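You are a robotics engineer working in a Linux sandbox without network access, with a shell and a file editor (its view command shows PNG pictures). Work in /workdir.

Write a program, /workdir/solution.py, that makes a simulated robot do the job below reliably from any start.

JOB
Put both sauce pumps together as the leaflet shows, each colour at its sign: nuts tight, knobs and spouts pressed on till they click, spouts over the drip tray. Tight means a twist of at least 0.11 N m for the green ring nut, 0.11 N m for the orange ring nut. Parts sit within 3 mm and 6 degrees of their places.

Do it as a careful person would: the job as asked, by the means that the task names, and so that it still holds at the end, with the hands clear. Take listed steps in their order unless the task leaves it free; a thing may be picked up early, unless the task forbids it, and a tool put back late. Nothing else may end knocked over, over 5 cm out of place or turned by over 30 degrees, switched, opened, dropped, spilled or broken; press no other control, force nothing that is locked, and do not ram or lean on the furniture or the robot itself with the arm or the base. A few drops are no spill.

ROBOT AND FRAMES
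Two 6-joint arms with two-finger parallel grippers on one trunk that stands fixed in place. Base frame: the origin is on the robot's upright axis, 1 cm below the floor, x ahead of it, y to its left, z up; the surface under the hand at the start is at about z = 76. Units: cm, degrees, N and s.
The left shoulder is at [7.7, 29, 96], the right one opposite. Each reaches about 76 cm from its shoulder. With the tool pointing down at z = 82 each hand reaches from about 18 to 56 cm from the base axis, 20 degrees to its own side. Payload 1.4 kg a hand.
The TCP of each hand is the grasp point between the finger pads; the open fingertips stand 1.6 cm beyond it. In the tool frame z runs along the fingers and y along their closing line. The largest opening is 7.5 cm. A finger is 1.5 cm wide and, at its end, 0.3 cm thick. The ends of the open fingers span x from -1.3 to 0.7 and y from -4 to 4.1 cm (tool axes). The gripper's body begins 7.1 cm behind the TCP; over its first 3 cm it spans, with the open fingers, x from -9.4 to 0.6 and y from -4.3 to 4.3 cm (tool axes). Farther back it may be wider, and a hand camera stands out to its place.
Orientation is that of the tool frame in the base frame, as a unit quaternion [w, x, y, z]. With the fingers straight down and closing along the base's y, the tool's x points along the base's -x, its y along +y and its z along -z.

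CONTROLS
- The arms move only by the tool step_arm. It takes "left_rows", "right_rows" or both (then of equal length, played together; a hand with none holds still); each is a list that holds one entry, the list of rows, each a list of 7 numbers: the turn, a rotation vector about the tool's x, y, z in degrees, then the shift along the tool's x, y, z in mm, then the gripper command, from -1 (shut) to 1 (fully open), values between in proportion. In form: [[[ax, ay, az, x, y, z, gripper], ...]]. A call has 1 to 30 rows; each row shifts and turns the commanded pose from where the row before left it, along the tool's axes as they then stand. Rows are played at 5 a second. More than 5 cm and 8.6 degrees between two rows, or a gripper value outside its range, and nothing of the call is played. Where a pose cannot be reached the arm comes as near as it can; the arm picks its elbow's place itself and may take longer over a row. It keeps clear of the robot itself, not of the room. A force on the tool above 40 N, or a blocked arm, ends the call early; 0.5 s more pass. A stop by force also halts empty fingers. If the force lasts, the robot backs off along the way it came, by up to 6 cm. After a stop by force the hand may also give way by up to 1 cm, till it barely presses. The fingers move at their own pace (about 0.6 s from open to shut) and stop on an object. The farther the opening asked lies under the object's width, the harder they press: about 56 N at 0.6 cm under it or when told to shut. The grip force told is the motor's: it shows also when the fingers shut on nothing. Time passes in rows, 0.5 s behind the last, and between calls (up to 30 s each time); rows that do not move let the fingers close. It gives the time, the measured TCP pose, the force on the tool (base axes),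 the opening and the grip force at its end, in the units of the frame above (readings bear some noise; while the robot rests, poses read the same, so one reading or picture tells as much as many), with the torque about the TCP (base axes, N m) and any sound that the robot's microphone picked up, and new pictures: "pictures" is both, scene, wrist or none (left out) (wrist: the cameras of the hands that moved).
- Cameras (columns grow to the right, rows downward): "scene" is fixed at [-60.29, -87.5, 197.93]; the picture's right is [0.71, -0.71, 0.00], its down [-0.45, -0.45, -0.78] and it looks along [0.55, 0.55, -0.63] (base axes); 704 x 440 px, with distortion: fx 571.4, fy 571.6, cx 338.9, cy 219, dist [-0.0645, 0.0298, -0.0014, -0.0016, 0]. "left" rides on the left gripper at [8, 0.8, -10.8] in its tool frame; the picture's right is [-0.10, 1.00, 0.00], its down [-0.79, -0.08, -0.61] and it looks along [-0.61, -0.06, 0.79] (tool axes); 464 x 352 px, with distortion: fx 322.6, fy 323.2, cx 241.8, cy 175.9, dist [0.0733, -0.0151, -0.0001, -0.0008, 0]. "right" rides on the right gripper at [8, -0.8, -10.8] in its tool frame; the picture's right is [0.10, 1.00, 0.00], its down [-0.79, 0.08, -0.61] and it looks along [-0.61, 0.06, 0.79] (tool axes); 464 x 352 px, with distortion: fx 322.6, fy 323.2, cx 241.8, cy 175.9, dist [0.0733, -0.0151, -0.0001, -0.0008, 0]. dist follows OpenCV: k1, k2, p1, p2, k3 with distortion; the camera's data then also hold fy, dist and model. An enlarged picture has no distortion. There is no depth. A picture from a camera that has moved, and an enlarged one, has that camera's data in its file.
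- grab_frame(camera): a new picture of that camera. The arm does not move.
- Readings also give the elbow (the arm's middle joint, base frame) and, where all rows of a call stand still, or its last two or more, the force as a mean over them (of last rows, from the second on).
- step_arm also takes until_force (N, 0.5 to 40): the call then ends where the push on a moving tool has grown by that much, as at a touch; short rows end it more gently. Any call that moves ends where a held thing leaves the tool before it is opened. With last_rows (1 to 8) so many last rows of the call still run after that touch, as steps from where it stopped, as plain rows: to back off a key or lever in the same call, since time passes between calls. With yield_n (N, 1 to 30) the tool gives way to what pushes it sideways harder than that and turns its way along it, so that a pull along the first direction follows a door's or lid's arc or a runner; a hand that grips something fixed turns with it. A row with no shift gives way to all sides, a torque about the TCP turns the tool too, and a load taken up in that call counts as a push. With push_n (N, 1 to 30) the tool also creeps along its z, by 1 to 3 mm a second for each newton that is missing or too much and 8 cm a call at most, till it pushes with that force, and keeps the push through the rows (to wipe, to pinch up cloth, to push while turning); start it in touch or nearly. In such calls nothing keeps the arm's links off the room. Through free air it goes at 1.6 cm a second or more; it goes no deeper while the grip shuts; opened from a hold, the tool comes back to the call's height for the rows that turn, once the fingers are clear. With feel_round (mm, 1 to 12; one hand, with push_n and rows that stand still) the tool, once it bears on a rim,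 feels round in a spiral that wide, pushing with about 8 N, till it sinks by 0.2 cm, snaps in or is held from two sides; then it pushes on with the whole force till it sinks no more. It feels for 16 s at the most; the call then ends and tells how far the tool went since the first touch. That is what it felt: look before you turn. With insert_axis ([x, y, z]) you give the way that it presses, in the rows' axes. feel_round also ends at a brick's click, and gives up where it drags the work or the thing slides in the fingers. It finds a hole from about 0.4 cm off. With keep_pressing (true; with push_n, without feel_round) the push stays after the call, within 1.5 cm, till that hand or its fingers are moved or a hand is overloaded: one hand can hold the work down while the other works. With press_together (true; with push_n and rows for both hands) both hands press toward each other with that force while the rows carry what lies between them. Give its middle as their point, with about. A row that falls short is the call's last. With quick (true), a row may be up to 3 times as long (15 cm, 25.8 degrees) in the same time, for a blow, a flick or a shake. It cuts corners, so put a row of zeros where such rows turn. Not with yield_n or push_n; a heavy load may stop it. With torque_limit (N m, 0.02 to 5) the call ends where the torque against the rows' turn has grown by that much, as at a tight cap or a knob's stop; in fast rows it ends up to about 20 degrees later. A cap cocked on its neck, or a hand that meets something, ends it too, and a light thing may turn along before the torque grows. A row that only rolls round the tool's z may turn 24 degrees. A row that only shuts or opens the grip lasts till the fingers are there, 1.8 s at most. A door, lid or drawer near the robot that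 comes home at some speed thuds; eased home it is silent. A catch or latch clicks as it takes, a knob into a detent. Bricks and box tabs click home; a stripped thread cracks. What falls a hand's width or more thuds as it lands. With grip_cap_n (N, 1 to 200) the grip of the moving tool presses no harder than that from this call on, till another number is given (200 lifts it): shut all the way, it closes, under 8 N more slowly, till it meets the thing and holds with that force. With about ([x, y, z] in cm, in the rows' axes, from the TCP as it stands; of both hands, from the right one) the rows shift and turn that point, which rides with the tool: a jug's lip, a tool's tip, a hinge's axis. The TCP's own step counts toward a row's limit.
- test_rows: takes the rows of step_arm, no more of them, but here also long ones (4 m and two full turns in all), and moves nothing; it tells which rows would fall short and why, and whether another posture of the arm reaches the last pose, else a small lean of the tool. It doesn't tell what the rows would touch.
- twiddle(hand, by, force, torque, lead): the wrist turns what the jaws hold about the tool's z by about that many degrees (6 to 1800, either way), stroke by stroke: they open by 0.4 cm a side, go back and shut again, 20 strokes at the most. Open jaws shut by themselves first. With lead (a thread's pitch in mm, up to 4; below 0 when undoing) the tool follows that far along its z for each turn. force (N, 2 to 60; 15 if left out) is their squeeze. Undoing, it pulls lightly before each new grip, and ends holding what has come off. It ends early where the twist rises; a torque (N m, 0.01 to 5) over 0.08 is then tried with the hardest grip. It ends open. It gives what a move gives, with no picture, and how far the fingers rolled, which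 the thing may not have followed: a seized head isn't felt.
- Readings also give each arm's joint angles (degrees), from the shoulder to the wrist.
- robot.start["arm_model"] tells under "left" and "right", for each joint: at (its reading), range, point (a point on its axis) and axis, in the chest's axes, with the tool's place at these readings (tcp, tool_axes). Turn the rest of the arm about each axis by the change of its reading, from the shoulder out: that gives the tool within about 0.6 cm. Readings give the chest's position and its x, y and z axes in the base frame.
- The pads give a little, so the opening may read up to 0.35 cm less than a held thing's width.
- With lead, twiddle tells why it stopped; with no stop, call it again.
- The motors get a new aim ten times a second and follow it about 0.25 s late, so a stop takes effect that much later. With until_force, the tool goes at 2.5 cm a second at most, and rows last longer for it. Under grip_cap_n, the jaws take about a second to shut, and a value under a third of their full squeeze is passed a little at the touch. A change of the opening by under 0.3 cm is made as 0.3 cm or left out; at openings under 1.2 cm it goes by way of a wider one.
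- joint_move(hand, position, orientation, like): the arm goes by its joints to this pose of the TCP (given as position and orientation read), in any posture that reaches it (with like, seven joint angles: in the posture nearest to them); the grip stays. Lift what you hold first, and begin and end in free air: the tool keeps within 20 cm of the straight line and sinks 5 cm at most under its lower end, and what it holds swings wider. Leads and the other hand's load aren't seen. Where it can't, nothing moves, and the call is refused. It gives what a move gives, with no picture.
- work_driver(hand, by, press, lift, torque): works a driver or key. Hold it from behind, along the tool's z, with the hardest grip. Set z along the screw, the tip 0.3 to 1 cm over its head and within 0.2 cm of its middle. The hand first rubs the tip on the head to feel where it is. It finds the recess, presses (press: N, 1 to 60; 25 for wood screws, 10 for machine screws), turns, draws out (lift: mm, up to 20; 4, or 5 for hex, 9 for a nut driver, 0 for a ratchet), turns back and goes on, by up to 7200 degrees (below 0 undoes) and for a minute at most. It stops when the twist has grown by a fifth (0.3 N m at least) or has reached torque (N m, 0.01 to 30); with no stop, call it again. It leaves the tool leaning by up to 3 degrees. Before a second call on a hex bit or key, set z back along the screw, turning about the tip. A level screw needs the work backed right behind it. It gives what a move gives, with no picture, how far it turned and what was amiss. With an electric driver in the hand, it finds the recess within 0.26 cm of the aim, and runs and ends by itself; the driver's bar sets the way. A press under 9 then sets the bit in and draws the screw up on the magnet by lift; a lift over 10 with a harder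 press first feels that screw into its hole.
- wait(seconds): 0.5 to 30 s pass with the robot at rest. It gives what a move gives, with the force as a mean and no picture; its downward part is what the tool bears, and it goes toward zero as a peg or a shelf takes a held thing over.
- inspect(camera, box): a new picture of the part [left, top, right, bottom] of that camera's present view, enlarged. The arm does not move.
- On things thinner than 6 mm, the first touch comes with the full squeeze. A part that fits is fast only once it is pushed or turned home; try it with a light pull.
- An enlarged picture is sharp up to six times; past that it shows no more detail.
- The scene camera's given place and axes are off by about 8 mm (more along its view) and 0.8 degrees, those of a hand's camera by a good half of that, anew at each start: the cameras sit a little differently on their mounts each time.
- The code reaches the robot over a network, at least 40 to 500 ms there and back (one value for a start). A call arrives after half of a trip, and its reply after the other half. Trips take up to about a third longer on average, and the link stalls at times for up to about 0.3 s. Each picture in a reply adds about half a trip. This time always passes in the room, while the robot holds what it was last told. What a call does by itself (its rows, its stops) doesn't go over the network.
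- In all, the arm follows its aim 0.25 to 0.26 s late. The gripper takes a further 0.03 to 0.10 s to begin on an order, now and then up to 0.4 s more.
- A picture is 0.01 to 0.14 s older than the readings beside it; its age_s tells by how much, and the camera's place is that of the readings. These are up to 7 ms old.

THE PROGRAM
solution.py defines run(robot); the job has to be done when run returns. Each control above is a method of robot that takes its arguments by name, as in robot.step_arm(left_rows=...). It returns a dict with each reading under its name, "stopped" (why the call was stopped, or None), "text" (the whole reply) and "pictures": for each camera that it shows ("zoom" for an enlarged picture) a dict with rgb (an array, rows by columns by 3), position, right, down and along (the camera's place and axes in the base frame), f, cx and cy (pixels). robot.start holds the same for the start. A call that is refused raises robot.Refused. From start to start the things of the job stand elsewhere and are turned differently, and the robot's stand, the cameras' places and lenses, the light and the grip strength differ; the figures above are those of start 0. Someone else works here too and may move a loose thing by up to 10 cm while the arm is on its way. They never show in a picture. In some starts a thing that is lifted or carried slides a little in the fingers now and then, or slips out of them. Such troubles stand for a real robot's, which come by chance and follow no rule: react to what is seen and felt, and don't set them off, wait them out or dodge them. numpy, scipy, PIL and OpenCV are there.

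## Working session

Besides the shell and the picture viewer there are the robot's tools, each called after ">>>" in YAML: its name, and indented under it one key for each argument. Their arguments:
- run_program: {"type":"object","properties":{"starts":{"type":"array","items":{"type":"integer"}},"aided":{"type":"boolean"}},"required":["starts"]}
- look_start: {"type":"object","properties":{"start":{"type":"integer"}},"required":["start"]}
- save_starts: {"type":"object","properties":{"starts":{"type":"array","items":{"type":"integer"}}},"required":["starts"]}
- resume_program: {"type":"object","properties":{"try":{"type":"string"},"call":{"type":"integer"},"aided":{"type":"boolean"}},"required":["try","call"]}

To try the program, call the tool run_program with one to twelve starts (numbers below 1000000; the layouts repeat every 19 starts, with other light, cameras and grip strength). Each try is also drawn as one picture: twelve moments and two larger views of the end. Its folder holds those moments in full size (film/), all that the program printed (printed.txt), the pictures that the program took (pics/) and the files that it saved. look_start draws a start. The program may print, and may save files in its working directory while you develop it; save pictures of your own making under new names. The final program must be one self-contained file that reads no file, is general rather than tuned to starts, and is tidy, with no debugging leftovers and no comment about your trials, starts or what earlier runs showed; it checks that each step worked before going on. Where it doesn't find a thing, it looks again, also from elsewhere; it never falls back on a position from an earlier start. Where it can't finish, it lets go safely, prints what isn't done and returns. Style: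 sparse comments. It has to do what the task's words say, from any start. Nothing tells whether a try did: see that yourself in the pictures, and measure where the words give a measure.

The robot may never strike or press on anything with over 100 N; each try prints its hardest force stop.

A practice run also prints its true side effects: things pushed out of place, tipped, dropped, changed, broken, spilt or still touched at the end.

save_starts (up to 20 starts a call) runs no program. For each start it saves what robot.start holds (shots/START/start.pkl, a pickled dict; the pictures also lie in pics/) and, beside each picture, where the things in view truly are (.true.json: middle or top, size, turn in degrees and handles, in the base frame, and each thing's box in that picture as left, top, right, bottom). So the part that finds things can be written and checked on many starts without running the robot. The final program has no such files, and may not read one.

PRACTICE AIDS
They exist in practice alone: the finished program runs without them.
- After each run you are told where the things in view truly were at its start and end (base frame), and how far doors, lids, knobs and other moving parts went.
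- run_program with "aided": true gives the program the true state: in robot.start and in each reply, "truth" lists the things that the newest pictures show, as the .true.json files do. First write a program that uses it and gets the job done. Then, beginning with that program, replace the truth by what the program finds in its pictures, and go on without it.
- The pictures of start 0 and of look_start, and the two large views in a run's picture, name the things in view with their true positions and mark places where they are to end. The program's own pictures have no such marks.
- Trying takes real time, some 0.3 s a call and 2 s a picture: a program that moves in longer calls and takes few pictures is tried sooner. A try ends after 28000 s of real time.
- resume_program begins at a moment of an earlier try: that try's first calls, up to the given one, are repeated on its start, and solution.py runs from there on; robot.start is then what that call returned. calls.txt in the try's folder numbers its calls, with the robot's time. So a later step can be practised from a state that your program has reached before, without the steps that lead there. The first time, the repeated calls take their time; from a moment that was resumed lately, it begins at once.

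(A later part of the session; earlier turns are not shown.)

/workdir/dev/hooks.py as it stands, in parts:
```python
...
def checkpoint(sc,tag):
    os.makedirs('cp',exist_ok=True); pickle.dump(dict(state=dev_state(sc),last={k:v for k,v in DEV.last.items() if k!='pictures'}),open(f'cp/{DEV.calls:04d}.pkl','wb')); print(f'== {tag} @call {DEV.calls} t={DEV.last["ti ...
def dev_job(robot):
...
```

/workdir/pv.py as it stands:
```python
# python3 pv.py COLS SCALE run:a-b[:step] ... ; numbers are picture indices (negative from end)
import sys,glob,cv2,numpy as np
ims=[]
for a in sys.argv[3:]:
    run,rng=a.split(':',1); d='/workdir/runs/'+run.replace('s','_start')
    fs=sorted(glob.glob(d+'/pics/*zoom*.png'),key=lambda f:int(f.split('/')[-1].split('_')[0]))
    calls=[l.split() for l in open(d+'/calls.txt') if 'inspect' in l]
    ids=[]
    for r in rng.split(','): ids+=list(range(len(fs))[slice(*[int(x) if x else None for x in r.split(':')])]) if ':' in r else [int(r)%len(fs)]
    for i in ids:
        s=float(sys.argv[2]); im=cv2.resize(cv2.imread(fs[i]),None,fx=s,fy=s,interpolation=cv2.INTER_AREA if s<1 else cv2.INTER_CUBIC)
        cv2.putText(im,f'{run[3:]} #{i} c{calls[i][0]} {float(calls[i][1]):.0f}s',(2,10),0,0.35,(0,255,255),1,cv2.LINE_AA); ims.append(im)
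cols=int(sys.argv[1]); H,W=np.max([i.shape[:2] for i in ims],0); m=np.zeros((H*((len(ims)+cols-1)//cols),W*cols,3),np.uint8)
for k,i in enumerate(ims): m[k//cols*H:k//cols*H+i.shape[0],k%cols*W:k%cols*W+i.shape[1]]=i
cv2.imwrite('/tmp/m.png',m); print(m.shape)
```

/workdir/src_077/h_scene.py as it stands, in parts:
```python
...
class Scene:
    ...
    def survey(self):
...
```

>>> run_program:
  starts: [190,211,233,254,278,298,320,340,360,365,395,409]
  aided: false

```text
start 190: the program ran to its end; ended at 1845 s after 797 calls; force stops 0; side effects: none; picture: runs/077_start190/film.png
truly, at the start (base frame, cm): sauce station middle [35.5, 2.5, 77.2], turned -94.0 degrees; sauce jar middle [46.8, 19.9, 79.6], turned -92.0 degrees; green jar lid middle [47.1, 30.4, 76.8], turned -92.0 degrees; green pump barrel middle [34.7, 18.3, 80.2], turned -92.0 degrees; valve ball middle [27.9, 15.5, 76.2], turned 8.0 degrees; pump spring middle [25.9, 23.6, 77.4], turned -92.0 degrees; green piston middle [35.0, 25.1, 79.6], turned -92.0 degrees; portion collar middle [26.1, 29.1, 76.2], turned -92.0 degrees; sauce jar middle [45.6, -15.4, 79.6], turned -92.0 degrees; orange jar lid middle [45.2, -25.9, 76.8], turned -92.0 degrees; orange pump barrel middle [33.6, -13.0, 80.2], turned -92.0 degrees; valve ball middle [27.2, -11.5, 76.2], turned 23.0 degrees; pump spring middle [24.5, -17.7, 77.4], turned -92.0 degrees; orange piston middle [33.4, -19.8, 79.6], turned -92.0 degrees; portion collar middle [24.3, -23.2, 76.2], turned -92.0 degrees; green ring nut middle [26.3, 35.1, 76.2], turned -92.0 degrees
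truly, at the end (base frame, cm): sauce station middle [35.5, 2.5, 77.2], turned -94.0 degrees; sauce jar middle [39.2, 7.1, 79.9], turned -94.0 degrees; green jar lid middle [39.2, 7.1, 84.9], turned -95.0 degrees; green pump barrel middle [41.4, 6.9, 82.0], turned -97.0 degrees; valve ball middle [41.3, 6.9, 78.5], turned 58.0 degrees; green piston middle [41.4, 7.0, 87.7], turned -112.0 degrees; portion collar middle [41.5, 7.0, 88.2], turned -59.0 degrees; sauce jar middle [38.6, -2.5, 79.9], turned -94.0 degrees; orange jar lid middle [38.7, -2.5, 84.9], turned -95.0 degrees; orange pump barrel middle [40.8, -2.7, 82.0], turned -96.0 degrees; orange piston middle [40.8, -2.7, 87.7], turned -87.0 degrees; portion collar middle [40.8, -2.7, 88.2], turned -147.0 degrees; green ring nut middle [41.4, 6.9, 86.5], turned 158.0 degrees; green pump knob middle [41.4, 7.0, 92.0], turned -157.0 degrees; green spout middle [32.7, 7.7, 88.2], turned -95.0 degrees; orange ring nut middle [40.8, -2.7, 86.5], turned 26.0 degrees
Both pumps are put together.

start 211: the program ran to its end; ended at 1836 s after 902 calls; force stops 0; side effects: none; picture: runs/077_start211/film.png
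truly, at the start (base frame, cm): sauce station middle [47.4, 1.0, 76.5], turned -83.0 degrees; sauce jar middle [54.7, 19.8, 78.9], turned -83.0 degrees; green jar lid middle [53.4, 30.2, 76.1], turned -83.0 degrees; green pump barrel middle [38.3, 14.7, 79.5], turned -146.0 degrees; valve ball middle [34.3, 4.9, 75.0], turned 138.0 degrees; pump spring middle [33.5, 20.2, 76.7], turned -83.0 degrees; green piston middle [42.2, 23.1, 78.9], turned -83.0 degrees; portion collar middle [32.8, 25.7, 75.5], turned -83.0 degrees; sauce jar middle [60.6, -14.9, 78.9], turned -83.0 degrees; orange jar lid middle [61.8, -25.3, 76.1], turned -83.0 degrees; orange pump barrel middle [44.7, -12.5, 79.5], turned -95.0 degrees; valve ball middle [39.4, -14.9, 75.5], turned -83.0 degrees; pump spring middle [40.1, -20.4, 76.7], turned -83.0 degrees; orange piston middle [49.3, -21.1, 78.9], turned -83.0 degrees; portion collar middle [40.8, -25.8, 75.5], turned -83.0 degrees; green ring nut middle [32.1, 31.6, 75.5], turned -83.0 degrees
truly, at the end (base frame, cm): sauce station middle [47.4, 1.1, 76.5], turned -83.0 degrees; sauce jar middle [50.3, 6.2, 79.2], turned -84.0 degrees; green jar lid middle [50.3, 6.2, 84.2], turned -84.0 degrees; green pump barrel middle [52.5, 6.4, 81.3], turned -175.0 degrees; valve ball middle [52.5, 6.4, 77.8], turned 92.0 degrees; pump spring middle [52.5, 6.5, 80.8], turned -65.0 degrees; green piston middle [52.6, 6.5, 87.0], turned -113.0 degrees; portion collar middle [52.5, 6.4, 87.5], turned -70.0 degrees; sauce jar middle [51.4, -3.3, 79.2], turned -84.0 degrees; orange jar lid middle [51.3, -3.2, 84.2], turned -84.0 degrees; orange pump barrel middle [53.6, -2.9, 81.3], turned -84.0 degrees; valve ball middle [53.6, -2.9, 77.8],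 turned -103.0 degrees; pump spring middle [53.6, -2.9, 80.8], turned -88.0 degrees; orange piston middle [53.6, -3.0, 87.0], turned -59.0 degrees; portion collar middle [53.6, -2.9, 87.5], turned -52.0 degrees; green ring nut middle [52.5, 6.4, 85.8], turned -144.0 degrees
Trouble: the orange jar was not where it had been.
Both pumps are put together.

start 233: the program ran to its end; ended at 2188 s after 1020 calls; force stops 0; side effects: none; picture: runs/077_start233/film.png
truly, at the start (base frame, cm): sauce station middle [55.3, -2.0, 77.7], turned -95.0 degrees; sauce jar middle [65.3, 14.9, 80.1], turned -96.0 degrees; green jar lid middle [66.5, 25.3, 77.3], turned -96.0 degrees; green pump barrel middle [47.1, 13.3, 80.7], turned 31.0 degrees; valve ball middle [59.9, 10.3, 76.7], turned 86.0 degrees; pump spring middle [44.8, 20.1, 77.9], turned -96.0 degrees; green piston middle [53.9, 21.0, 80.1], turned -96.0 degrees; portion collar middle [45.4, 25.6, 76.7], turned -96.0 degrees; sauce jar middle [63.1, -20.5, 80.1], turned -95.0 degrees; orange jar lid middle [62.1, -30.9, 77.3], turned -95.0 degrees; orange pump barrel middle [51.3, -17.4, 80.7], turned -95.0 degrees; valve ball middle [42.4, -16.0, 76.7], turned -95.0 degrees; pump spring middle [41.9, -21.5, 77.9], turned -95.0 degrees; orange piston middle [50.7, -24.1, 80.1], turned -95.0 degrees; portion collar middle [41.4, -27.0, 76.7], turned -95.0 degrees; green ring nut middle [46.0, 31.6, 76.7], turned -96.0 degrees
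truly, at the end (base frame, cm): sauce station middle [55.3, -2.0, 77.7], turned -95.0 degrees; sauce jar middle [59.0, 2.5, 80.4], turned -95.0 degrees; green jar lid middle [59.0, 2.5, 85.4], turned -95.0 degrees; green pump barrel middle [61.2, 2.2, 82.5], turned -5.0 degrees; pump spring middle [61.2, 2.3, 82.0], turned -115.0 degrees; green piston middle [61.2, 2.2, 88.2], turned -122.0 degrees; portion collar middle [61.3, 2.2, 88.7], turned -110.0 degrees; sauce jar middle [58.3, -7.1, 80.4], turned -95.0 degrees; orange jar lid middle [58.3, -7.1, 85.4], turned -96.0 degrees; orange pump barrel middle [60.6, -7.3, 82.5], turned -96.0 degrees; orange piston middle [60.5, -7.3, 88.2], turned -85.0 degrees; portion collar middle [60.5, -7.3, 88.7], turned -85.0 degrees; green ring nut middle [61.2, 2.2, 87.0], turned -123.0 degrees; green pump knob middle [61.2, 2.2, 92.5], turned -112.0 degrees; green spout middle [52.4, 3.1, 88.7], turned -95.0 degrees; orange ring nut middle [60.6, -7.3, 87.0], turned -68.0 degrees
Trouble: the orange jar was not where it had been.
Trouble: the left hand missed the green ball.
Trouble: the green ball was not where it had been.
Trouble: the left hand met something at the green ball.
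Trouble: the orange spout was not where it had been.
Both pumps are put together.

start 254: the program ran to its end; ended at 2251 s after 952 calls; force stops 0; side effects: none; picture: runs/077_start254/film.png
truly, at the start (base frame, cm): sauce station middle [50.7, -3.2, 77.1], turned -94.0 degrees; sauce jar middle [64.2, 13.6, 79.5], turned -97.0 degrees; green jar lid middle [65.5, 24.0, 76.7], turned -97.0 degrees; green pump barrel middle [52.0, 13.1, 80.1], turned -97.0 degrees; valve ball middle [37.6, -5.7, 75.6], turned -75.0 degrees; pump spring middle [43.7, 19.1, 77.3], turned -97.0 degrees; green piston middle [52.9, 19.8, 79.5], turned -97.0 degrees; portion collar middle [44.4, 24.6, 76.1], turned -97.0 degrees; sauce jar middle [60.6, -20.8, 79.5], turned 81.0 degrees; orange jar lid middle [57.9, -33.7, 76.7], turned -98.0 degrees; orange pump barrel middle [44.1, -17.9, 80.1], turned 13.0 degrees; valve ball middle [38.8, -18.0, 76.1], turned -98.0 degrees; pump spring middle [38.1, -23.5, 77.3], turned -98.0 degrees; orange piston middle [46.7, -26.5, 79.5], turned -98.0 degrees; portion collar middle [37.3, -28.9, 76.1], turned -98.0 degrees; green ring nut middle [45.1, 30.5, 76.1], turned -97.0 degrees
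truly, at the end (base frame, cm): sauce station middle [50.7, -3.2, 77.1], turned -94.0 degrees; sauce jar middle [54.5, 1.3, 79.8], turned -95.0 degrees; green jar lid middle [54.5, 1.3, 84.8], turned -95.0 degrees; green pump barrel middle [56.8, 1.1, 81.9], turned -95.0 degrees; pump spring middle [56.8, 1.1, 81.4], turned -111.0 degrees; green piston middle [56.7, 1.1, 87.6], turned -123.0 degrees; portion collar middle [56.8, 1.1, 88.1], turned -111.0 degrees; sauce jar middle [53.7, -8.2, 79.8], turned 85.0 degrees; orange jar lid middle [53.7, -8.2, 84.8], turned -95.0 degrees; orange pump barrel middle [55.9, -8.4, 81.9], turned -7.0 degrees; orange piston middle [55.8, -8.4, 87.6], turned -96.0 degrees; portion collar middle [55.8, -8.4, 88.1], turned -85.0 degrees; green ring nut middle [56.8, 1.1, 86.4], turned -141.0 degrees; green pump knob middle [56.7, 1.1, 91.9], turned -112.0 degrees; green spout middle [48.0, 1.9, 88.1], turned -95.0 degrees; orange ring nut middle [55.9, -8.4, 86.4], turned -64.0 degrees
Trouble: stopped in row 3 (left hand): the held thing left the tool; the commanded pose is now the measured one.
Trouble: the green ball was not where it had been.
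Both pumps are put together.

start 278: the program ran to its end; ended at 1910 s after 964 calls; force stops 0; side effects: none; picture: runs/077_start278/film.png
truly, at the start (base frame, cm): sauce station middle [53.0, 13.7, 76.9], turned -83.0 degrees; sauce jar middle [60.4, 32.4, 79.4], turned -83.0 degrees; green jar lid middle [59.1, 42.8, 76.5], turned -83.0 degrees; green pump barrel middle [48.7, 29.0, 80.0], turned -83.0 degrees; valve ball middle [39.3, 29.3, 75.9], turned 54.0 degrees; pump spring middle [39.1, 32.9, 77.1], turned -83.0 degrees; green piston middle [47.9, 35.7, 79.4], turned -83.0 degrees; portion collar middle [38.5, 38.4, 75.9], turned -83.0 degrees; sauce jar middle [64.4, -2.8, 79.4], turned -83.0 degrees; orange jar lid middle [65.7, -13.2, 76.5], turned -83.0 degrees; orange pump barrel middle [52.3, -2.2, 80.0], turned -83.0 degrees; valve ball middle [47.0, -3.2, 75.9], turned -4.0 degrees; pump spring middle [43.9, -8.2, 77.1], turned -83.0 degrees; orange piston middle [53.1, -9.0, 79.4], turned -83.0 degrees; portion collar middle [44.6, -13.7, 75.9], turned -83.0 degrees; green ring nut middle [37.8, 44.3, 76.0], turned -83.0 degrees
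truly, at the end (base frame, cm): sauce station middle [53.0, 13.7, 76.9], turned -83.0 degrees; sauce jar middle [55.8, 18.8, 79.7], turned -84.0 degrees; green jar lid middle [55.8, 18.9, 84.6], turned -84.0 degrees; green pump barrel middle [58.1, 19.1, 81.8], turned -85.0 degrees; valve ball middle [58.1, 19.0, 78.2], turned -23.0 degrees; pump spring middle [58.1, 19.0, 81.2], turned -106.0 degrees; green piston middle [58.1, 19.0, 87.5], turned -82.0 degrees; portion collar middle [58.1, 19.1, 87.9], turned -120.0 degrees; sauce jar middle [57.0, 9.4, 79.7], turned -83.0 degrees; orange jar lid middle [57.0, 9.5, 84.6], turned -83.0 degrees; orange pump barrel middle [59.2, 9.7, 81.8], turned -83.0 degrees; orange piston middle [59.1, 9.7, 87.5], turned -75.0 degrees; portion collar middle [59.1, 9.7, 87.9], turned -68.0 degrees; green ring nut middle [58.1, 19.1, 86.3], turned -116.0 degrees; green pump knob middle [58.1, 19.0, 91.8], turned -115.0 degrees; green spout middle [49.3, 18.2, 87.9], turned -85.0 degrees
Both pumps are put together.

start 298: the program ran to its end; ended at 2047 s after 964 calls; force stops 0; side effects: none; picture: runs/077_start298/film.png
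truly, at the start (base frame, cm): sauce station middle [49.0, 6.8, 76.5], turned -97.0 degrees; sauce jar middle [61.4, 23.1, 79.0], turned -96.0 degrees; green jar lid middle [62.5, 33.5, 76.1], turned -96.0 degrees; green pump barrel middle [46.1, 23.7, 79.6], turned -13.0 degrees; valve ball middle [40.8, 21.1, 75.5], turned 6.0 degrees; pump spring middle [40.9, 28.2, 76.7], turned -96.0 degrees; portion collar middle [41.4, 33.6, 75.5], turned -96.0 degrees; sauce jar middle [56.4, -11.9, 79.0], turned -97.0 degrees; orange jar lid middle [55.2, -22.3, 76.1], turned -97.0 degrees; orange pump barrel middle [41.0, -6.6, 79.6], turned 151.0 degrees; valve ball middle [47.6, -6.5, 75.5], turned 174.0 degrees; pump spring middle [35.2, -12.5, 76.7], turned -97.0 degrees; orange piston middle [43.9, -15.3, 79.0], turned -97.0 degrees; portion collar middle [34.5, -17.9, 75.5], turned -97.0 degrees; green ring nut middle [42.0, 39.6, 75.6], turned -96.0 degrees; green pump knob middle [47.0, 34.6, 76.0], turned -96.0 degrees
truly, at the end (base frame, cm): sauce station middle [49.0, 6.8, 76.5], turned -97.0 degrees; sauce jar middle [52.9, 11.2, 79.3], turned -97.0 degrees; green jar lid middle [53.0, 11.2, 84.2], turned -98.0 degrees; green pump barrel middle [55.3, 11.0, 81.4], turned -8.0 degrees; valve ball middle [55.3, 10.9, 77.8], turned 120.0 degrees; pump spring middle [55.3, 10.9, 80.8], turned -96.0 degrees; green piston middle [55.3, 10.9, 87.1], turned -117.0 degrees; portion collar middle [55.3, 10.9, 87.6], turned -102.0 degrees; sauce jar middle [51.9, 1.7, 79.3], turned -97.0 degrees; orange jar lid middle [51.9, 1.7, 84.2], turned -97.0 degrees; orange pump barrel middle [54.2, 1.5, 81.4], turned 173.0 degrees; valve ball middle [54.2, 1.6, 77.8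], turned 162.0 degrees; orange piston middle [54.2, 1.6, 87.1], turned -76.0 degrees; portion collar middle [54.2, 1.6, 87.6], turned -84.0 degrees; green ring nut middle [55.3, 11.0, 85.9], turned -124.0 degrees; green pump knob middle [55.3, 10.9, 91.4], turned -128.0 degrees
Trouble: the orange jar was not where it had been.
Both pumps are put together.

start 320: the program ran to its end; ended at 2180 s after 977 calls; force stops 0; side effects: none; picture: runs/077_start320/film.png
truly, at the start (base frame, cm): sauce station middle [53.8, -4.7, 77.2], turned -96.0 degrees; sauce jar middle [65.1, 11.9, 79.6], turned -96.0 degrees; green jar lid middle [66.3, 22.4, 76.8], turned -96.0 degrees; green pump barrel middle [49.5, 9.9, 80.2], turned 69.0 degrees; valve ball middle [44.5, 10.2, 76.2], turned 70.0 degrees; pump spring middle [44.6, 17.2, 77.4], turned -96.0 degrees; green piston middle [53.7, 18.0, 79.6], turned -96.0 degrees; portion collar middle [45.2, 22.6, 76.2], turned -96.0 degrees; sauce jar middle [61.3, -23.3, 79.6], turned -96.0 degrees; orange jar lid middle [60.2, -33.7, 76.8], turned -96.0 degrees; orange pump barrel middle [45.9, -20.0, 80.2], turned -68.0 degrees; valve ball middle [40.7, -18.5, 76.2], turned -96.0 degrees; pump spring middle [40.1, -24.0, 77.4], turned -96.0 degrees; orange piston middle [48.8, -26.8, 79.6], turned -96.0 degrees; portion collar middle [39.5, -29.5, 76.2], turned -96.0 degrees; green ring nut middle [45.8, 28.6, 76.2], turned -96.0 degrees
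truly, at the end (base frame, cm): sauce station middle [53.8, -4.7, 77.2], turned -96.0 degrees; sauce jar middle [57.8, -0.3, 79.9], turned -96.0 degrees; green jar lid middle [57.8, -0.4, 84.9], turned -96.0 degrees; green pump barrel middle [60.1, -0.7, 82.0], turned 84.0 degrees; pump spring middle [60.2, -0.6, 81.5], turned -97.0 degrees; green piston middle [60.1, -0.7, 87.7], turned -114.0 degrees; portion collar middle [60.2, -0.6, 88.2], turned -109.0 degrees; sauce jar middle [56.6, -9.7, 79.9], turned -96.0 degrees; orange jar lid middle [56.5, -9.7, 84.9], turned -96.0 degrees; orange pump barrel middle [58.7, -9.9, 82.0], turned -97.0 degrees; orange piston middle [58.7, -9.8, 87.7], turned -83.0 degrees; portion collar middle [58.7, -9.8, 88.2], turned -73.0 degrees; green ring nut middle [60.1, -0.7, 86.5], turned -125.0 degrees; green pump knob middle [60.1, -0.7, 92.0], turned -113.0 degrees; green spout middle [51.3, 0.3, 88.2], turned -96.0 degrees; orange ring nut middle [58.7, -9.9, 86.5], turned -71.0 degrees
Trouble: the green nut is not in the left hand.
Both pumps are put together.

start 340: the program ran to its end; ended at 1726 s after 851 calls; force stops 0; side effects: none; picture: runs/077_start340/film.png
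truly, at the start (base frame, cm): sauce station middle [45.7, 7.3, 77.5], turned -84.0 degrees; sauce jar middle [56.5, 25.7, 79.9], turned -60.0 degrees; green jar lid middle [53.0, 37.2, 77.1], turned -83.0 degrees; green pump barrel middle [42.7, 23.3, 80.5], turned -83.0 degrees; valve ball middle [32.5, 19.6, 76.5], turned -30.0 degrees; pump spring middle [33.1, 27.1, 77.7], turned -83.0 degrees; green piston middle [41.8, 30.0, 79.9], turned -83.0 degrees; portion collar middle [32.4, 32.6, 76.5], turned -83.0 degrees; sauce jar middle [58.0, -8.8, 79.9], turned 91.0 degrees; orange jar lid middle [58.0, -19.8, 77.1], turned -84.0 degrees; orange pump barrel middle [46.8, -5.7, 80.5], turned -84.0 degrees; valve ball middle [34.8, -11.2, 76.5], turned -87.0 degrees; pump spring middle [36.4, -14.4, 77.7], turned -84.0 degrees; orange piston middle [45.5, -15.3, 79.9], turned -84.0 degrees; portion collar middle [36.9, -19.9, 76.5], turned -84.0 degrees; green ring nut middle [31.7, 38.5, 76.5], turned -83.0 degrees
truly, at the end (base frame, cm): sauce station middle [45.7, 7.3, 77.5], turned -84.0 degrees; sauce jar middle [48.6, 12.4, 80.2], turned -85.0 degrees; green jar lid middle [48.6, 12.4, 85.2], turned -86.0 degrees; green pump barrel middle [50.8, 12.7, 82.3], turned -88.0 degrees; valve ball middle [50.8, 12.7, 78.8], turned 21.0 degrees; pump spring middle [50.8, 12.7, 81.8], turned -74.0 degrees; green piston middle [50.7, 12.7, 88.0], turned -103.0 degrees; portion collar middle [50.8, 12.7, 88.5], turned -118.0 degrees; sauce jar middle [49.6, 2.9, 80.2], turned 95.0 degrees; orange jar lid middle [49.6, 2.9, 85.2], turned -85.0 degrees; orange pump barrel middle [51.8, 3.2, 82.3], turned -87.0 degrees; valve ball middle [51.8, 3.2, 78.8],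 turned 20.0 degrees; pump spring middle [51.8, 3.2, 81.8], turned -58.0 degrees; orange piston middle [51.8, 3.2, 88.0], turned -69.0 degrees; portion collar middle [51.8, 3.2, 88.5], turned -80.0 degrees; green ring nut middle [50.8, 12.7, 86.9], turned -132.0 degrees
Both pumps are put together.

start 360: the program ran to its end; ended at 2355 s after 969 calls; force stops 0; side effects: none; picture: runs/077_start360/film.png
truly, at the start (base frame, cm): sauce station middle [54.3, 1.8, 77.5], turned -95.0 degrees; sauce jar middle [67.4, 18.1, 79.9], turned -96.0 degrees; green jar lid middle [68.5, 28.5, 77.1], turned -96.0 degrees; green pump barrel middle [55.3, 17.3, 80.5], turned -96.0 degrees; valve ball middle [41.6, 4.6, 76.0], turned 97.0 degrees; pump spring middle [46.8, 23.2, 77.7], turned -96.0 degrees; green piston middle [56.0, 24.1, 79.9], turned -96.0 degrees; portion collar middle [47.4, 28.7, 76.5], turned -96.0 degrees; sauce jar middle [60.8, -16.6, 79.9], turned -93.0 degrees; orange jar lid middle [60.2, -27.1, 77.1], turned -93.0 degrees; orange pump barrel middle [48.9, -13.9, 80.5], turned -93.0 degrees; valve ball middle [44.4, -14.1, 76.5], turned -160.0 degrees; pump spring middle [39.7, -18.4, 77.7], turned -93.0 degrees; orange piston middle [48.5, -20.7, 79.9], turned -93.0 degrees; portion collar middle [39.3, -23.9, 76.5], turned -93.0 degrees; green ring nut middle [48.0, 34.6, 76.5], turned -96.0 degrees
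truly, at the end (base frame, cm): sauce station middle [54.3, 1.8, 77.5], turned -95.0 degrees; sauce jar middle [58.1, 6.2, 80.2], turned -96.0 degrees; green jar lid middle [58.1, 6.2, 85.2], turned -96.0 degrees; green pump barrel middle [60.3, 5.9, 82.3], turned -97.0 degrees; pump spring middle [60.3, 5.9, 81.8], turned -86.0 degrees; green piston middle [60.2, 6.0, 88.0], turned -93.0 degrees; portion collar middle [60.3, 5.9, 88.5], turned -112.0 degrees; sauce jar middle [57.2, -3.2, 80.2], turned -96.0 degrees; orange jar lid middle [57.1, -3.2, 85.2], turned -96.0 degrees; orange pump barrel middle [59.3, -3.4, 82.3], turned -96.0 degrees; orange piston middle [59.2, -3.4, 88.0], turned -89.0 degrees; portion collar middle [59.3, -3.4, 88.5], turned -81.0 degrees; green ring nut middle [60.3, 5.9, 86.8], turned -127.0 degrees; green pump knob middle [60.2, 6.0, 92.3], turned -112.0 degrees; green spout middle [51.6, 6.9, 88.5], turned -97.0 degrees; orange ring nut middle [59.3, -3.4, 86.8], turned -66.0 degrees
Trouble: the left hand missed the green barrel.
Both pumps are put together.

start 365: the program ran to its end; ended at 1960 s after 959 calls; force stops 0; side effects: none; picture: runs/077_start365/film.png
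truly, at the start (base frame, cm): sauce station middle [51.0, 15.2, 78.2], turned -86.0 degrees; sauce jar middle [59.4, 33.5, 80.7], turned -86.0 degrees; green jar lid middle [58.7, 44.0, 77.8], turned -86.0 degrees; green pump barrel middle [47.5, 30.7, 81.3], turned -86.0 degrees; valve ball middle [39.3, 27.9, 77.2], turned 171.0 degrees; pump spring middle [38.2, 35.2, 78.4], turned -86.0 degrees; green piston middle [47.1, 37.5, 80.7], turned -86.0 degrees; portion collar middle [37.9, 40.7, 77.2], turned -86.0 degrees; sauce jar middle [61.6, -1.8, 80.7], turned -86.0 degrees; orange jar lid middle [62.2, -12.3, 77.8], turned -86.0 degrees; orange pump barrel middle [49.4, -0.6, 81.3], turned -86.0 degrees; valve ball middle [37.7, 17.3, 76.7], turned 80.0 degrees; pump spring middle [40.8, -6.1, 78.4], turned -86.0 degrees; orange piston middle [49.9, -7.4, 80.7], turned -86.0 degrees; portion collar middle [41.1, -11.6, 77.2], turned -86.0 degrees; green ring nut middle [37.5, 46.7, 77.3], turned -86.0 degrees
truly, at the end (base frame, cm): sauce station middle [51.0, 15.2, 78.2], turned -86.0 degrees; sauce jar middle [54.1, 20.3, 81.0], turned -87.0 degrees; green jar lid middle [54.1, 20.3, 85.9], turned -88.0 degrees; green pump barrel middle [56.3, 20.3, 83.1], turned -89.0 degrees; valve ball middle [56.9, 10.9, 79.5], turned -10.0 degrees; pump spring middle [56.4, 20.3, 82.5], turned -115.0 degrees; green piston middle [56.3, 20.4, 88.8], turned -140.0 degrees; portion collar middle [56.4, 20.3, 89.3], turned -124.0 degrees; sauce jar middle [54.7, 10.7, 81.0], turned -87.0 degrees; orange jar lid middle [54.7, 10.8, 85.9], turned -87.0 degrees; orange pump barrel middle [56.8, 10.9, 83.1], turned -88.0 degrees; valve ball middle [56.3, 20.3, 79.5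], turned 46.0 degrees; pump spring middle [56.9, 10.9, 82.5], turned -118.0 degrees; orange piston middle [56.8, 11.0, 88.8], turned -120.0 degrees; portion collar middle [56.8, 11.0, 89.3], turned -41.0 degrees; green ring nut middle [56.3, 20.3, 87.6], turned -132.0 degrees
Both pumps are put together.

start 395: the program ran to its end; ended at 1932 s after 965 calls; force stops 0; side effects: none; picture: runs/077_start395/film.png
truly, at the start (base frame, cm): sauce station middle [52.2, 11.3, 77.8], turned -86.0 degrees; sauce jar middle [60.4, 29.7, 80.2], turned -86.0 degrees; green jar lid middle [59.6, 40.2, 77.4], turned -86.0 degrees; green pump barrel middle [48.6, 26.8, 80.8], turned -86.0 degrees; valve ball middle [43.3, 25.3, 76.8], turned 115.0 degrees; pump spring middle [39.2, 31.1, 78.0], turned -86.0 degrees; green piston middle [48.0, 33.6, 80.2], turned -86.0 degrees; portion collar middle [38.8, 36.6, 76.8], turned -86.0 degrees; sauce jar middle [63.0, -5.6, 80.2], turned -86.0 degrees; orange jar lid middle [63.8, -16.1, 77.4], turned -86.0 degrees; orange pump barrel middle [50.9, -4.5, 80.8], turned -86.0 degrees; valve ball middle [39.2, 10.0, 76.3], turned -159.0 degrees; pump spring middle [42.3, -10.2, 78.0], turned -86.0 degrees; orange piston middle [51.4, -11.3, 80.2], turned -86.0 degrees; portion collar middle [42.7, -15.7, 76.8], turned -86.0 degrees; green ring nut middle [38.3, 42.6, 76.8], turned -86.0 degrees
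truly, at the end (base frame, cm): sauce station middle [52.2, 11.3, 77.8], turned -86.0 degrees; sauce jar middle [55.3, 16.4, 80.5], turned -86.0 degrees; green jar lid middle [55.4, 16.4, 85.5], turned -87.0 degrees; green pump barrel middle [57.6, 16.6, 82.6], turned -88.0 degrees; valve ball middle [57.5, 16.6, 79.1], turned -2.0 degrees; pump spring middle [57.6, 16.6, 82.1], turned -135.0 degrees; green piston middle [57.6, 16.5, 88.3], turned -105.0 degrees; portion collar middle [57.6, 16.5, 88.8], turned -102.0 degrees; sauce jar middle [56.1, 6.9, 80.5], turned -86.0 degrees; orange jar lid middle [56.1, 6.9, 85.5], turned -86.0 degrees; orange pump barrel middle [58.3, 7.1, 82.6], turned -87.0 degrees; valve ball middle [58.3, 7.2, 79.1], turned 146.0 degrees; pump spring middle [58.4, 7.1, 82.1], turned -80.0 degrees; orange piston middle [58.4, 7.2, 88.3], turned 90.0 degrees; portion collar middle [58.4, 7.1, 88.8], turned -72.0 degrees; green ring nut middle [57.6, 16.6, 87.1], turned -118.0 degrees
Both pumps are put together.

start 409: the program ran to its end; ended at 1757 s after 831 calls; force stops 0; side effects: none; picture: runs/077_start409/film.png
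truly, at the start (base frame, cm): sauce station middle [41.8, 2.2, 77.6], turned -84.0 degrees; sauce jar middle [51.3, 21.1, 80.0], turned -83.0 degrees; green jar lid middle [50.0, 31.5, 77.2], turned -83.0 degrees; green pump barrel middle [39.7, 17.6, 80.6], turned -83.0 degrees; valve ball middle [33.3, 16.9, 76.6], turned 174.0 degrees; pump spring middle [30.1, 21.4, 77.8], turned -83.0 degrees; green piston middle [38.8, 24.3, 80.0], turned -83.0 degrees; portion collar middle [29.4, 26.9, 76.6], turned -83.0 degrees; sauce jar middle [52.1, -14.2, 80.0], turned -117.0 degrees; orange jar lid middle [54.3, -24.8, 77.2], turned -84.0 degrees; orange pump barrel middle [41.1, -13.6, 80.6], turned -84.0 degrees; valve ball middle [34.7, -11.3, 76.6], turned -9.0 degrees; pump spring middle [32.6, -19.6, 77.8], turned -84.0 degrees; orange piston middle [41.8, -20.4, 80.0], turned -84.0 degrees; portion collar middle [33.2, -25.1, 76.6], turned -84.0 degrees; green ring nut middle [28.7, 32.8, 76.6], turned -83.0 degrees
truly, at the end (base frame, cm): sauce station middle [41.8, 2.2, 77.6], turned -84.0 degrees; sauce jar middle [44.7, 7.4, 80.3], turned -84.0 degrees; green jar lid middle [44.8, 7.4, 85.3], turned -85.0 degrees; green pump barrel middle [47.0, 7.6, 82.4], turned -87.0 degrees; valve ball middle [46.9, 7.7, 78.9], turned 134.0 degrees; pump spring middle [46.9, 7.7, 81.9], turned -95.0 degrees; green piston middle [46.9, 7.6, 88.1], turned -109.0 degrees; portion collar middle [46.9, 7.6, 88.6], turned -73.0 degrees; sauce jar middle [45.8, -2.1, 80.3], turned -84.0 degrees; orange jar lid middle [45.8, -2.1, 85.3], turned -85.0 degrees; orange pump barrel middle [48.0, -1.8, 82.4], turned -87.0 degrees; valve ball middle [48.0, -1.8, 78.9],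 turned -70.0 degrees; orange piston middle [47.9, -1.8, 88.1], turned -85.0 degrees; portion collar middle [47.9, -1.8, 88.6], turned -77.0 degrees; green ring nut middle [47.0, 7.6, 86.9], turned -160.0 degrees; green pump knob middle [46.9, 7.6, 92.4], turned -102.0 degrees
Both pumps are put together.
```

```bash
cd /workdir && md5sum solution.py && python3 pv.py 6 0.55 $(for s in 190 211 233 254 278 298 320 340 360 365 395 409; do echo -n "077s$s:-2: "; done) && cp /tmp/m.png /tmp/ends.png; sed -n 72,400p src/h_scene.py
```

```text
f273467ba4a3a53b0e62b6d27082b0dc  solution.py
(780, 1530, 3)
            picture, changes = arm.picture(), np.zeros((25, len(self.world.P)))
            changes[:, arm.camera.at][:, :2] = list(itertools.product(np.linspace(-0.8, 0.8, 5), repeat=2))
            fit = max((self.world.fit([picture], skip, change, 0.3) for change in changes), key=lambda f: f.score(arm.tool))
            if fit.score(arm.tool) > 0.4:
                self.world.accept(fit)
                return
        raise Trouble(f"the {arm.hand} camera does not show its fingertips")

    def spot(self, arm, thing, radius):
        """Looks for a tray or the station when the camera's own place is still in doubt."""
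        picture, T, was_lost = arm.picture(), thing.pose(), thing.lost
        thing.lost = False
        xy = disc(T[:3, 3], radius, radius / 28)
        turns = [turn(Z, yaw_of(T) + angle) for angle in range(-16, 17, 4)]
        guesses = self.world.sightings(picture, thing, np.c_[xy, np.full(len(xy), T[2, 3])], turns, radius / 28, 4)
        fits = [self.fit(picture, thing, self.world.guess(picture, thing, guess)) for _, guess in guesses]
        scores = [fit.score(thing) for fit in fits]
        if max(scores) < 0.45:
            thing.lost = was_lost
            return False
        self.world.accept(fits[np.argmax(scores)])
        return True

    def find(self, arm, thing, radius):
        for x, y, swing in ((-2, 0, 0), (-9, 8, 10), (-9, -8, -10), (7, 0, 20), (-2, 0, -25)):
            self.face(arm, apply(thing.pose(), (x, y, 2)), swing, distance=36)
            if self.spot(arm, thing, radius):
                return
        raise Trouble(f"the {thing.name} was not found")

    def survey(self):
        for arm in self.arms:
            arm.opening = 1.5
            arm.move(tool_pose((27, arm.side * 27, 104), 0, 12))
        for pump in self.pumps:
            arm, tray, outlines = pump.arm, pump.tray, []
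            self.find(arm, tray, 24)
            self.sight_fingers(arm, tray)
            arm.opening = FULL_OPENING
            for x, swing, lean in ((0, 0, 0), (-4, 35, 10), (8, 0, 20), (-4, -30, 5)):
                self.face(arm, apply(tray.pose(), (x, 0, 2)), swing, lean)
                outlines += self.look(arm, group=tray).outlines
            for part in self.parts:
                if part.parent is tray:
                    part.lost = np.median([o.support for o in outlines if o.thing is part] or [0]) < GLIMPSED
            self.find(arm, self.station, 10)
            self.park(arm)
        self.place_stand()
        for part in sorted(self.parts, key=lambda part: -part.height):
            if part.lost:
                self.seek(part)
        self.share_out([pump.parts["ball"] for pump in self.pumps])

    def place_stand(self):
        """The leaflet stands square behind the row of the station and the trays."""
        middles = [self.station.T] + [pump.tray.T @ inv(pump.place) for pump in self.pumps]
        x, y, yaw = np.median([(*T[:2, 3], yaw_of(T)) for T in middles], axis=0)
        self.stand.T = shift(x, y) @ turn(Z, yaw)

    def share_out(self, twins):
        """Of two parts that are alike, each pump gets the one on its side."""
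        left, right = (part.pose() for part in twins)
        if left[1, 3] < right[1, 3] and not any(part.lost for part in twins):
            for part, T in zip(twins, (right, left)):
                part.set_down(T)

    def tour(self, part):
        """Views from which to search: round where a part was last known to be, then over all of the table."""
        last = part.pose()[:3, 3]
        for x, y, swing in ((-2, -2, 0), (-11, 0, 20), (0, -2, 35), (-2, -12, 0), (-3, 10, -20), (12, -2, -20)):
            yield part.arm, last[:2] + [x, part.arm.side * y], swing, disc(last, 20, 0.25)
        for arm, (x, y, swing) in itertools.product((part.arm, part.arm.partner), (
                (-12, 4, 0), (-12, 24, -20), (0, 16, 30), (0, 36, 0), (14, 28, 20), (14, 10, -25), (-20, 14, 20))):
            target = apply(self.station.pose(), (x, arm.side * y, 0))
            yield arm, target[:2], swing, disc(target, 25, 0.25)

    def seek(self, part, but=()):
        """Searches for a part; a doubtful find counts only when further views have shown no better one."""
        last, tried, best, part.faint = part.pose(), 2 * list(but), (0, None), False
        for number, view in enumerate(self.tour(part)):
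            with contextlib.suppress(Trouble):
                proof = self.search(part, last, tried, *view)
                if proof > max(SURE - 0.02 * number, best[0]):
                    return True
                best = max(best, (proof, part.pose()), key=lambda find: find[0])
            if best[0] > max(SURE - 0.02 * number, 0):
                part.set_down(best[1])
                return True
        part.lose(last)
        part.vain_searches += 1
        return False

    def search(self, part, last, tried, arm, target, swing, places):
        part.lost = True
        self.park(arm.partner)
        arm.opening = FULL_OPENING
        self.face(arm, self.world.floor(target[None])[0], swing, 5, 36, 0.55)
        picture = arm.picture()
        self.world.accept(self.fit(picture))
        for T in self.candidates(picture, part, places, last):
            if sum(norm(between(T, earlier)) < 0.6 for earlier in tried) < 2:
                tried.append(T)
                part.set_down(T)
                if belief := self.finds(arm, part):
                    return (belief + self.see_again(arm, part)) / 2
        return 0

    def see_again(self, arm, part):
        """Makes sure of a find from another side."""
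        middle = part.points().mean(0)
        first = unit(arm.camera.pose()[:3, 3] - middle)
        part.doubt_depth(first, 1)
        for swing, lean in ((-30, 20), (35, 20), (0, 0)):
            T = arm.viewpoint(middle, 27, arm.heading(middle) + arm.side * swing, lean, 0.6)
            if norm(unit((T @ arm.camera.T)[:3, 3] - middle) - first) > 0.2 or not swing:
                arm.travel(T)
                self.world.accept(self.world.fit([arm.picture()], [part]))
                if belief := self.finds(arm, part):
                    part.doubt_depth(unit(arm.camera.pose()[:3, 3] - middle), 0.5)
                    return belief
        raise Trouble(f"that was not the {part.name}")

    def candidates(self, picture, part, xy, last):
        """The poses at which a picture may show a lost part: standing, then fallen, the likeliest first."""
        def sightings(posture, period, count):
            turns = [turn(Z, angle) @ posture for angle in range(0, period or 1, 6)]
            part.lost = False
            return [T for _, T in self.world.sightings(picture, part, places, turns, 0.25, count)
                    if self.world.gap(apply(T, part.shape.cloud), others) > -0.45]

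        def ranked(poses):
            found = []
            for T in poses:
                part.set_down(T)
                fit = self.fit(picture)
                found.append((self.world.belief(fit, part) + GLIMPSED * (T is last), part.locate(fit.change, {})[0]))
            return [T for score, T in sorted(found, key=lambda entry: -entry[0])[:4] if score > 0.85 * GLIMPSED]

        others, places = [thing for thing in [self.station, *self.parts] if thing.known()], self.world.floor(xy)
        places = places[picture.holds(picture.project(apply(inv(picture.camera.pose()), places + part.height / 3 * Z)))]
        if len(places):
            yield from ranked(sightings(np.eye(4), part.kind.period, 5) + [last, part.seat()])
            yield from ranked([T for posture in part.falls for T in sightings(posture, 360, 4)])

    def parking(self, arm):
        return tool_pose((28, arm.side * max(34, 34 + arm.side * self.station.pose()[1, 3] / 2), 102), 0, 12)

    def park(self, arm):
        if norm(between(arm.goal(), self.parking(arm))) > 3:
            arm.travel(self.parking(arm))

    def stand_by(self, arm, target, swing=0):
        """Takes a hand out of the other's way, to where it sees the work from the side."""
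        arm.opening = FULL_OPENING
        arm.travel(arm.viewpoint(target, 39, yaw_of(self.station.pose()) - (68 + swing) * arm.side, 25, 0.9))

    def unmoved(self, arm, thing):
        """Looks whether a tray or the station still stands where it did, and finds it anew if not."""
        fit = self.fit(arm.picture())
        if fit.score(thing) > 0.45:
            self.world.accept(fit)
            return True
        before = thing.pose()
        thing.loosen(play(5, 0, 0, 10))
        if not self.spot(arm, thing, 12):
            self.park(arm.partner)
            self.find(arm, thing, 14)
            return False
        return norm(between(before, thing.pose())) < 1
```

View /tmp/ends.png

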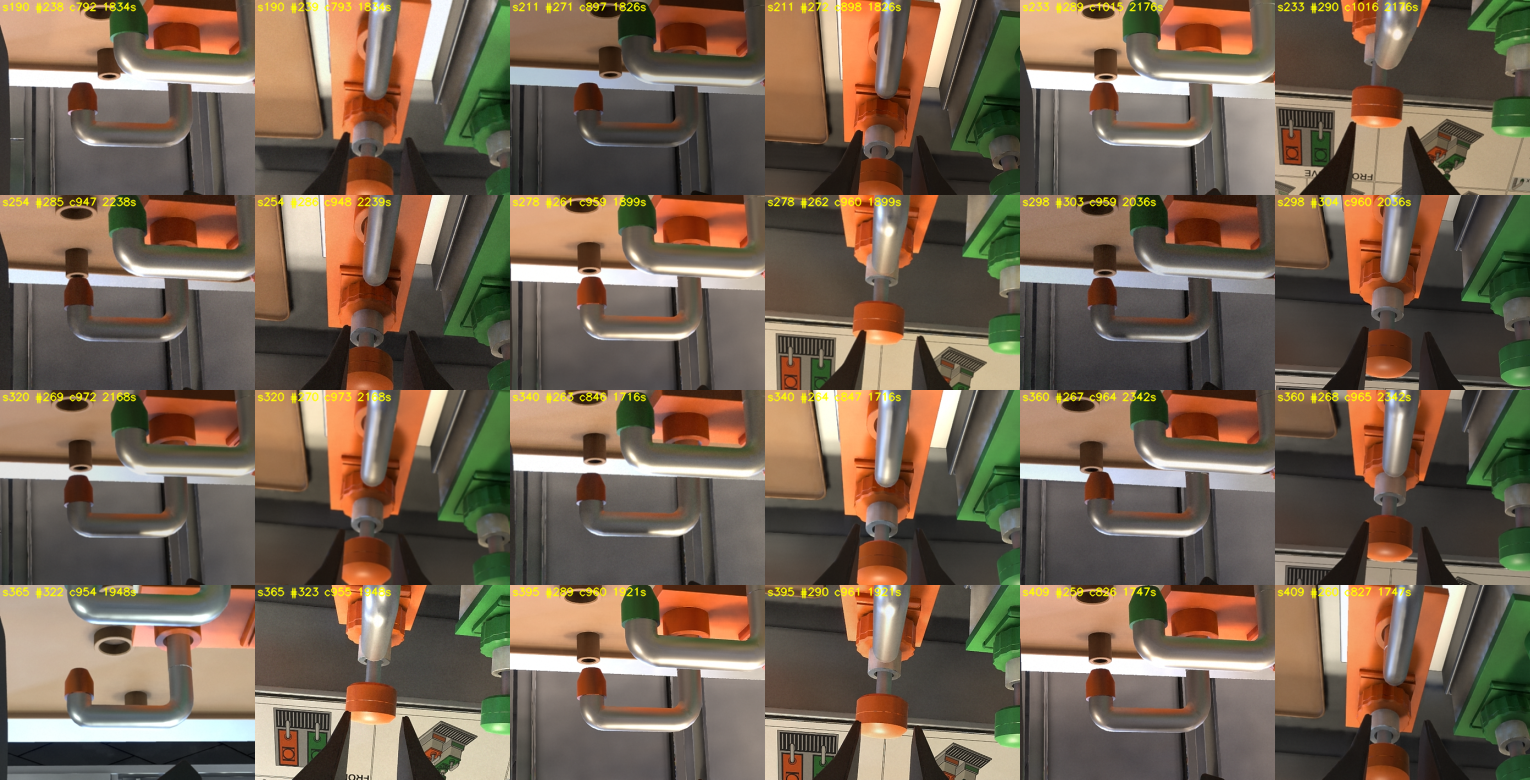

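```bash
cd /workdir && python3 pv.py 15 0.22 077s365:18:168:2 && cp /tmp/m.png /tmp/s365.png; python3 pv.py 15 0.22 077s254:88:148 077s233:88:148 && cp /tmp/m.png /tmp/s254.png
```

```text
(390, 1530, 3)
(624, 1530, 3)
```

View /tmp/s365.png

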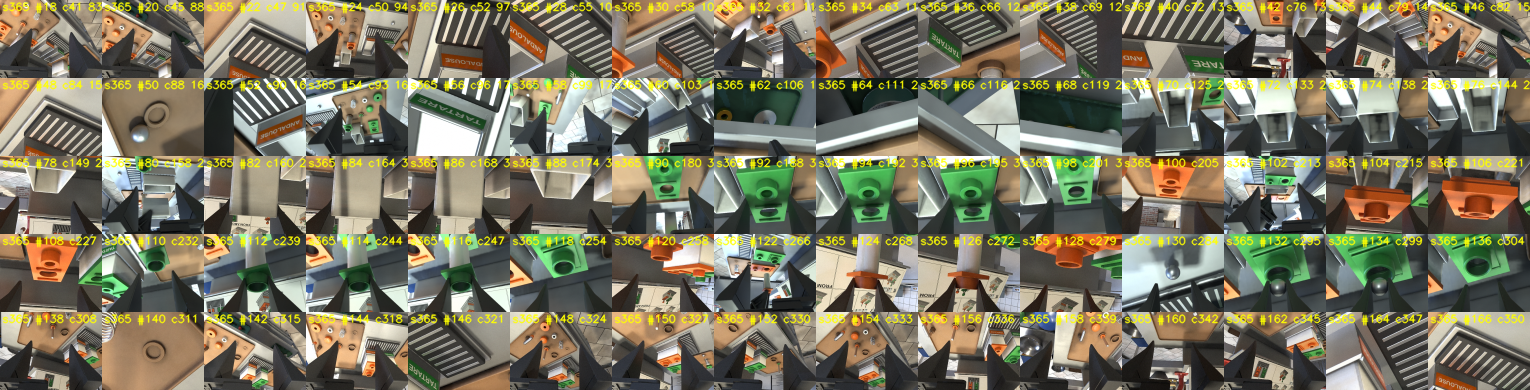

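View /tmp/s254.png

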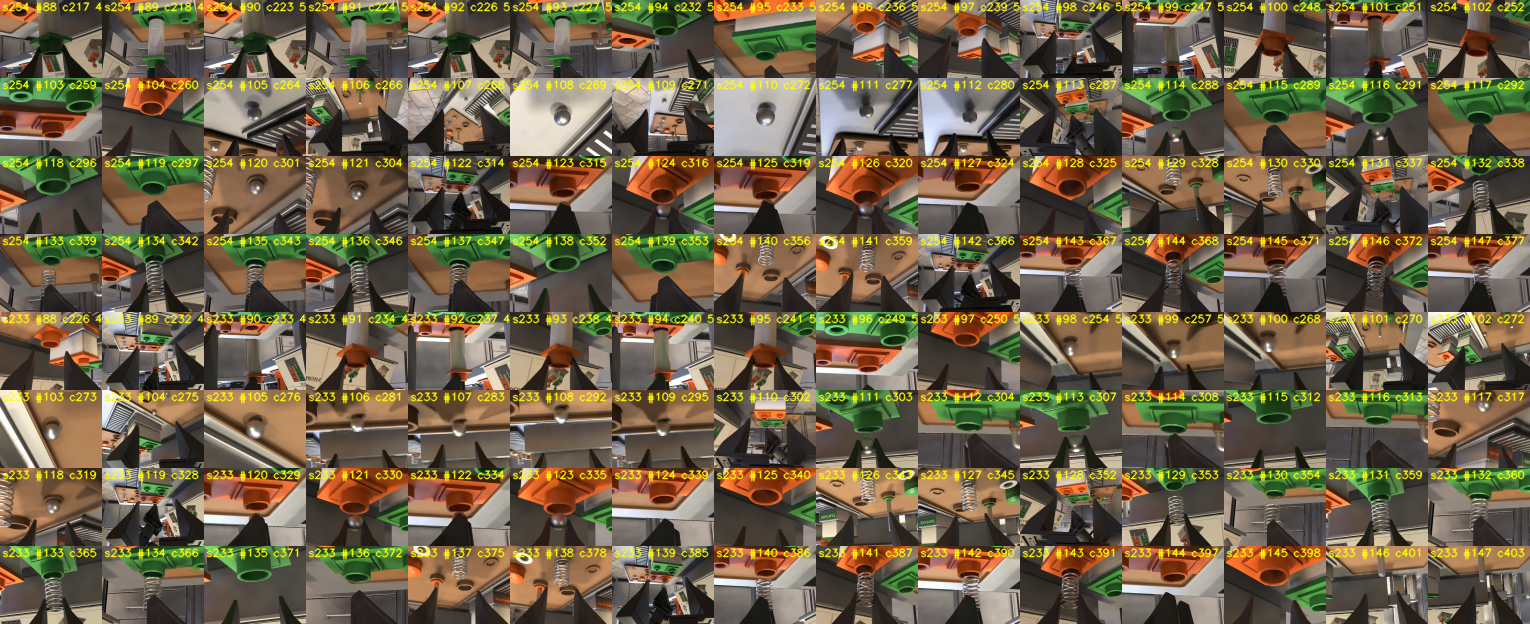

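```bash
cd /workdir && python3 pv.py 4 0.8 077s365:49,50,51,52 && cp /tmp/m.png /tmp/s365b.png; cat > dev/x_sv.py <<'E'
def run(robot):
    sc=dev_job(robot); sc.survey(); checkpoint(sc,'end'); print(' '*3000)
    raise SystemExit('survey only')
E
python3 build.py dev/x_sv.py; grep -n "def belief" -A22 src/e_world.py; grep -n "def proof" -A16 src/e_world.py; grep -n "def ball_shape" -A8 src/b_shapes.py; grep -n "class Sphere" -A24 src/b_shapes.py
```

```text
(283, 1484, 3)
2324 lines
268:    def belief(self, fit, thing):
269-        """The proof of a find, the less if much of it would be hidden or its colour does not show."""
270-        if not fit.proof(thing):
271-            return 0.0
272-        known, picture, solids = self.locate(fit.change), fit.outlines[0].picture, thing.shape.solids
273-        C = known[picture.camera][0]
274-        rays = unit(apply(known[thing][0], np.vstack([0.7 * solid.points + 0.3 * solid.centre for solid in solids])) - C[:3, 3])
275-        depth, material, _ = self.cast(known, [thing], C[:3, 3], rays)
276-        pixels = picture.project(rays @ C[:3, :3])
277-        shown = (self.cast(known, self.things(), C[:3, 3], rays)[0] >= depth) & picture.holds(pixels)
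278-        coloured = np.isin(material, (GREEN, ORANGE))
279-        right = norm(pixels_at(picture.chroma, pixels[None])[0] - CHROMA[material])[coloured & shown] < 0.4
280-        return fit.proof(thing) * min(1, 1.5 * shown.mean(), (2 * right.sum() + 0.6) / (len(right) + 1) if coloured.any() else 1)
281-
282-    def floor(self, xy):
283-        """The points on which a thing would stand at these places."""
284-        points = np.c_[xy, np.full(len(xy), self.table.T[2, 3])]
285-        for thing in self.things():
286-            for low, high, height in thing.shape.floors:
287-                local = apply(inv(thing.pose()), points)[:, :2]
288-                points[:, 2] = np.maximum(points[:, 2], ((local > low) & (local < high)).all(1) * (thing.pose()[2, 3] + height))
289-        return points
290-
16:    def proof(self, thing):
17-        return max((o.proof() for o in self.outlines if o.thing is thing), default=0.0)
18-
19-    def doubts(self, thing):
20-        """Whether a thing that should be in plain view shows badly in every picture."""
21-        return max((o.support for o in self.outlines if o.thing is thing and len(o.pixel) > 80), default=1) < 0.38
22-
23-    def missing(self):
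24-        """The things that should be in plain view and are not."""
25-        return {o.thing for o in self.outlines if o.support < 0.12 and len(o.pixel) > 80}
26-
27-
28-class Frame:
29-    """A pose relative to its parent; its error takes six entries of the world's state."""
30-
31-    def __init__(self, world, name, parent, T, sigma, shape=None):
32-        self.world, self.name, self.shape, self.at = world, name, shape, world.reserve()
--
177:    def proof(self):
178-        """The share of the edges that were found, along the direction in which it is least."""
179-        if self.coiled:
180-            return 1.15 * self.support
181-        a = np.arange(8) * np.pi / 8
182-        facing = (self.normal @ [np.cos(a), np.sin(a)]) ** 4
183-        share = ((self.trust @ facing + 8 * self.support) / (facing.sum(0) + 8)).min()
184-        if isinstance(self.thing.shape, Sphere):
185-            sectors = np.unique(np.degrees(np.arctan2(*self.normal.T)) // 30)
186-            share *= 0.9 * len(sectors) / 12 * self.picture.glitters(self.pixel)
187-        return share
188-
189-
190-class World:
191-    """A Kalman filter over the poses of all things and the errors of both arms and cameras."""
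192-
193-    def __init__(self):
103:def ball_shape(colour):
104-    return Sphere(0.8)
105-
106-
107-def spring_shape(colour):
108-    s = Shape(SHINY)
109-    s.wiry, s.slack, s.shade = True, 0.04, 1
110-    s.cylinder(1.08, 0, 4.0, outline=False)
111-    for z, way in ((0.05, 1), (3.95, -1)):
```

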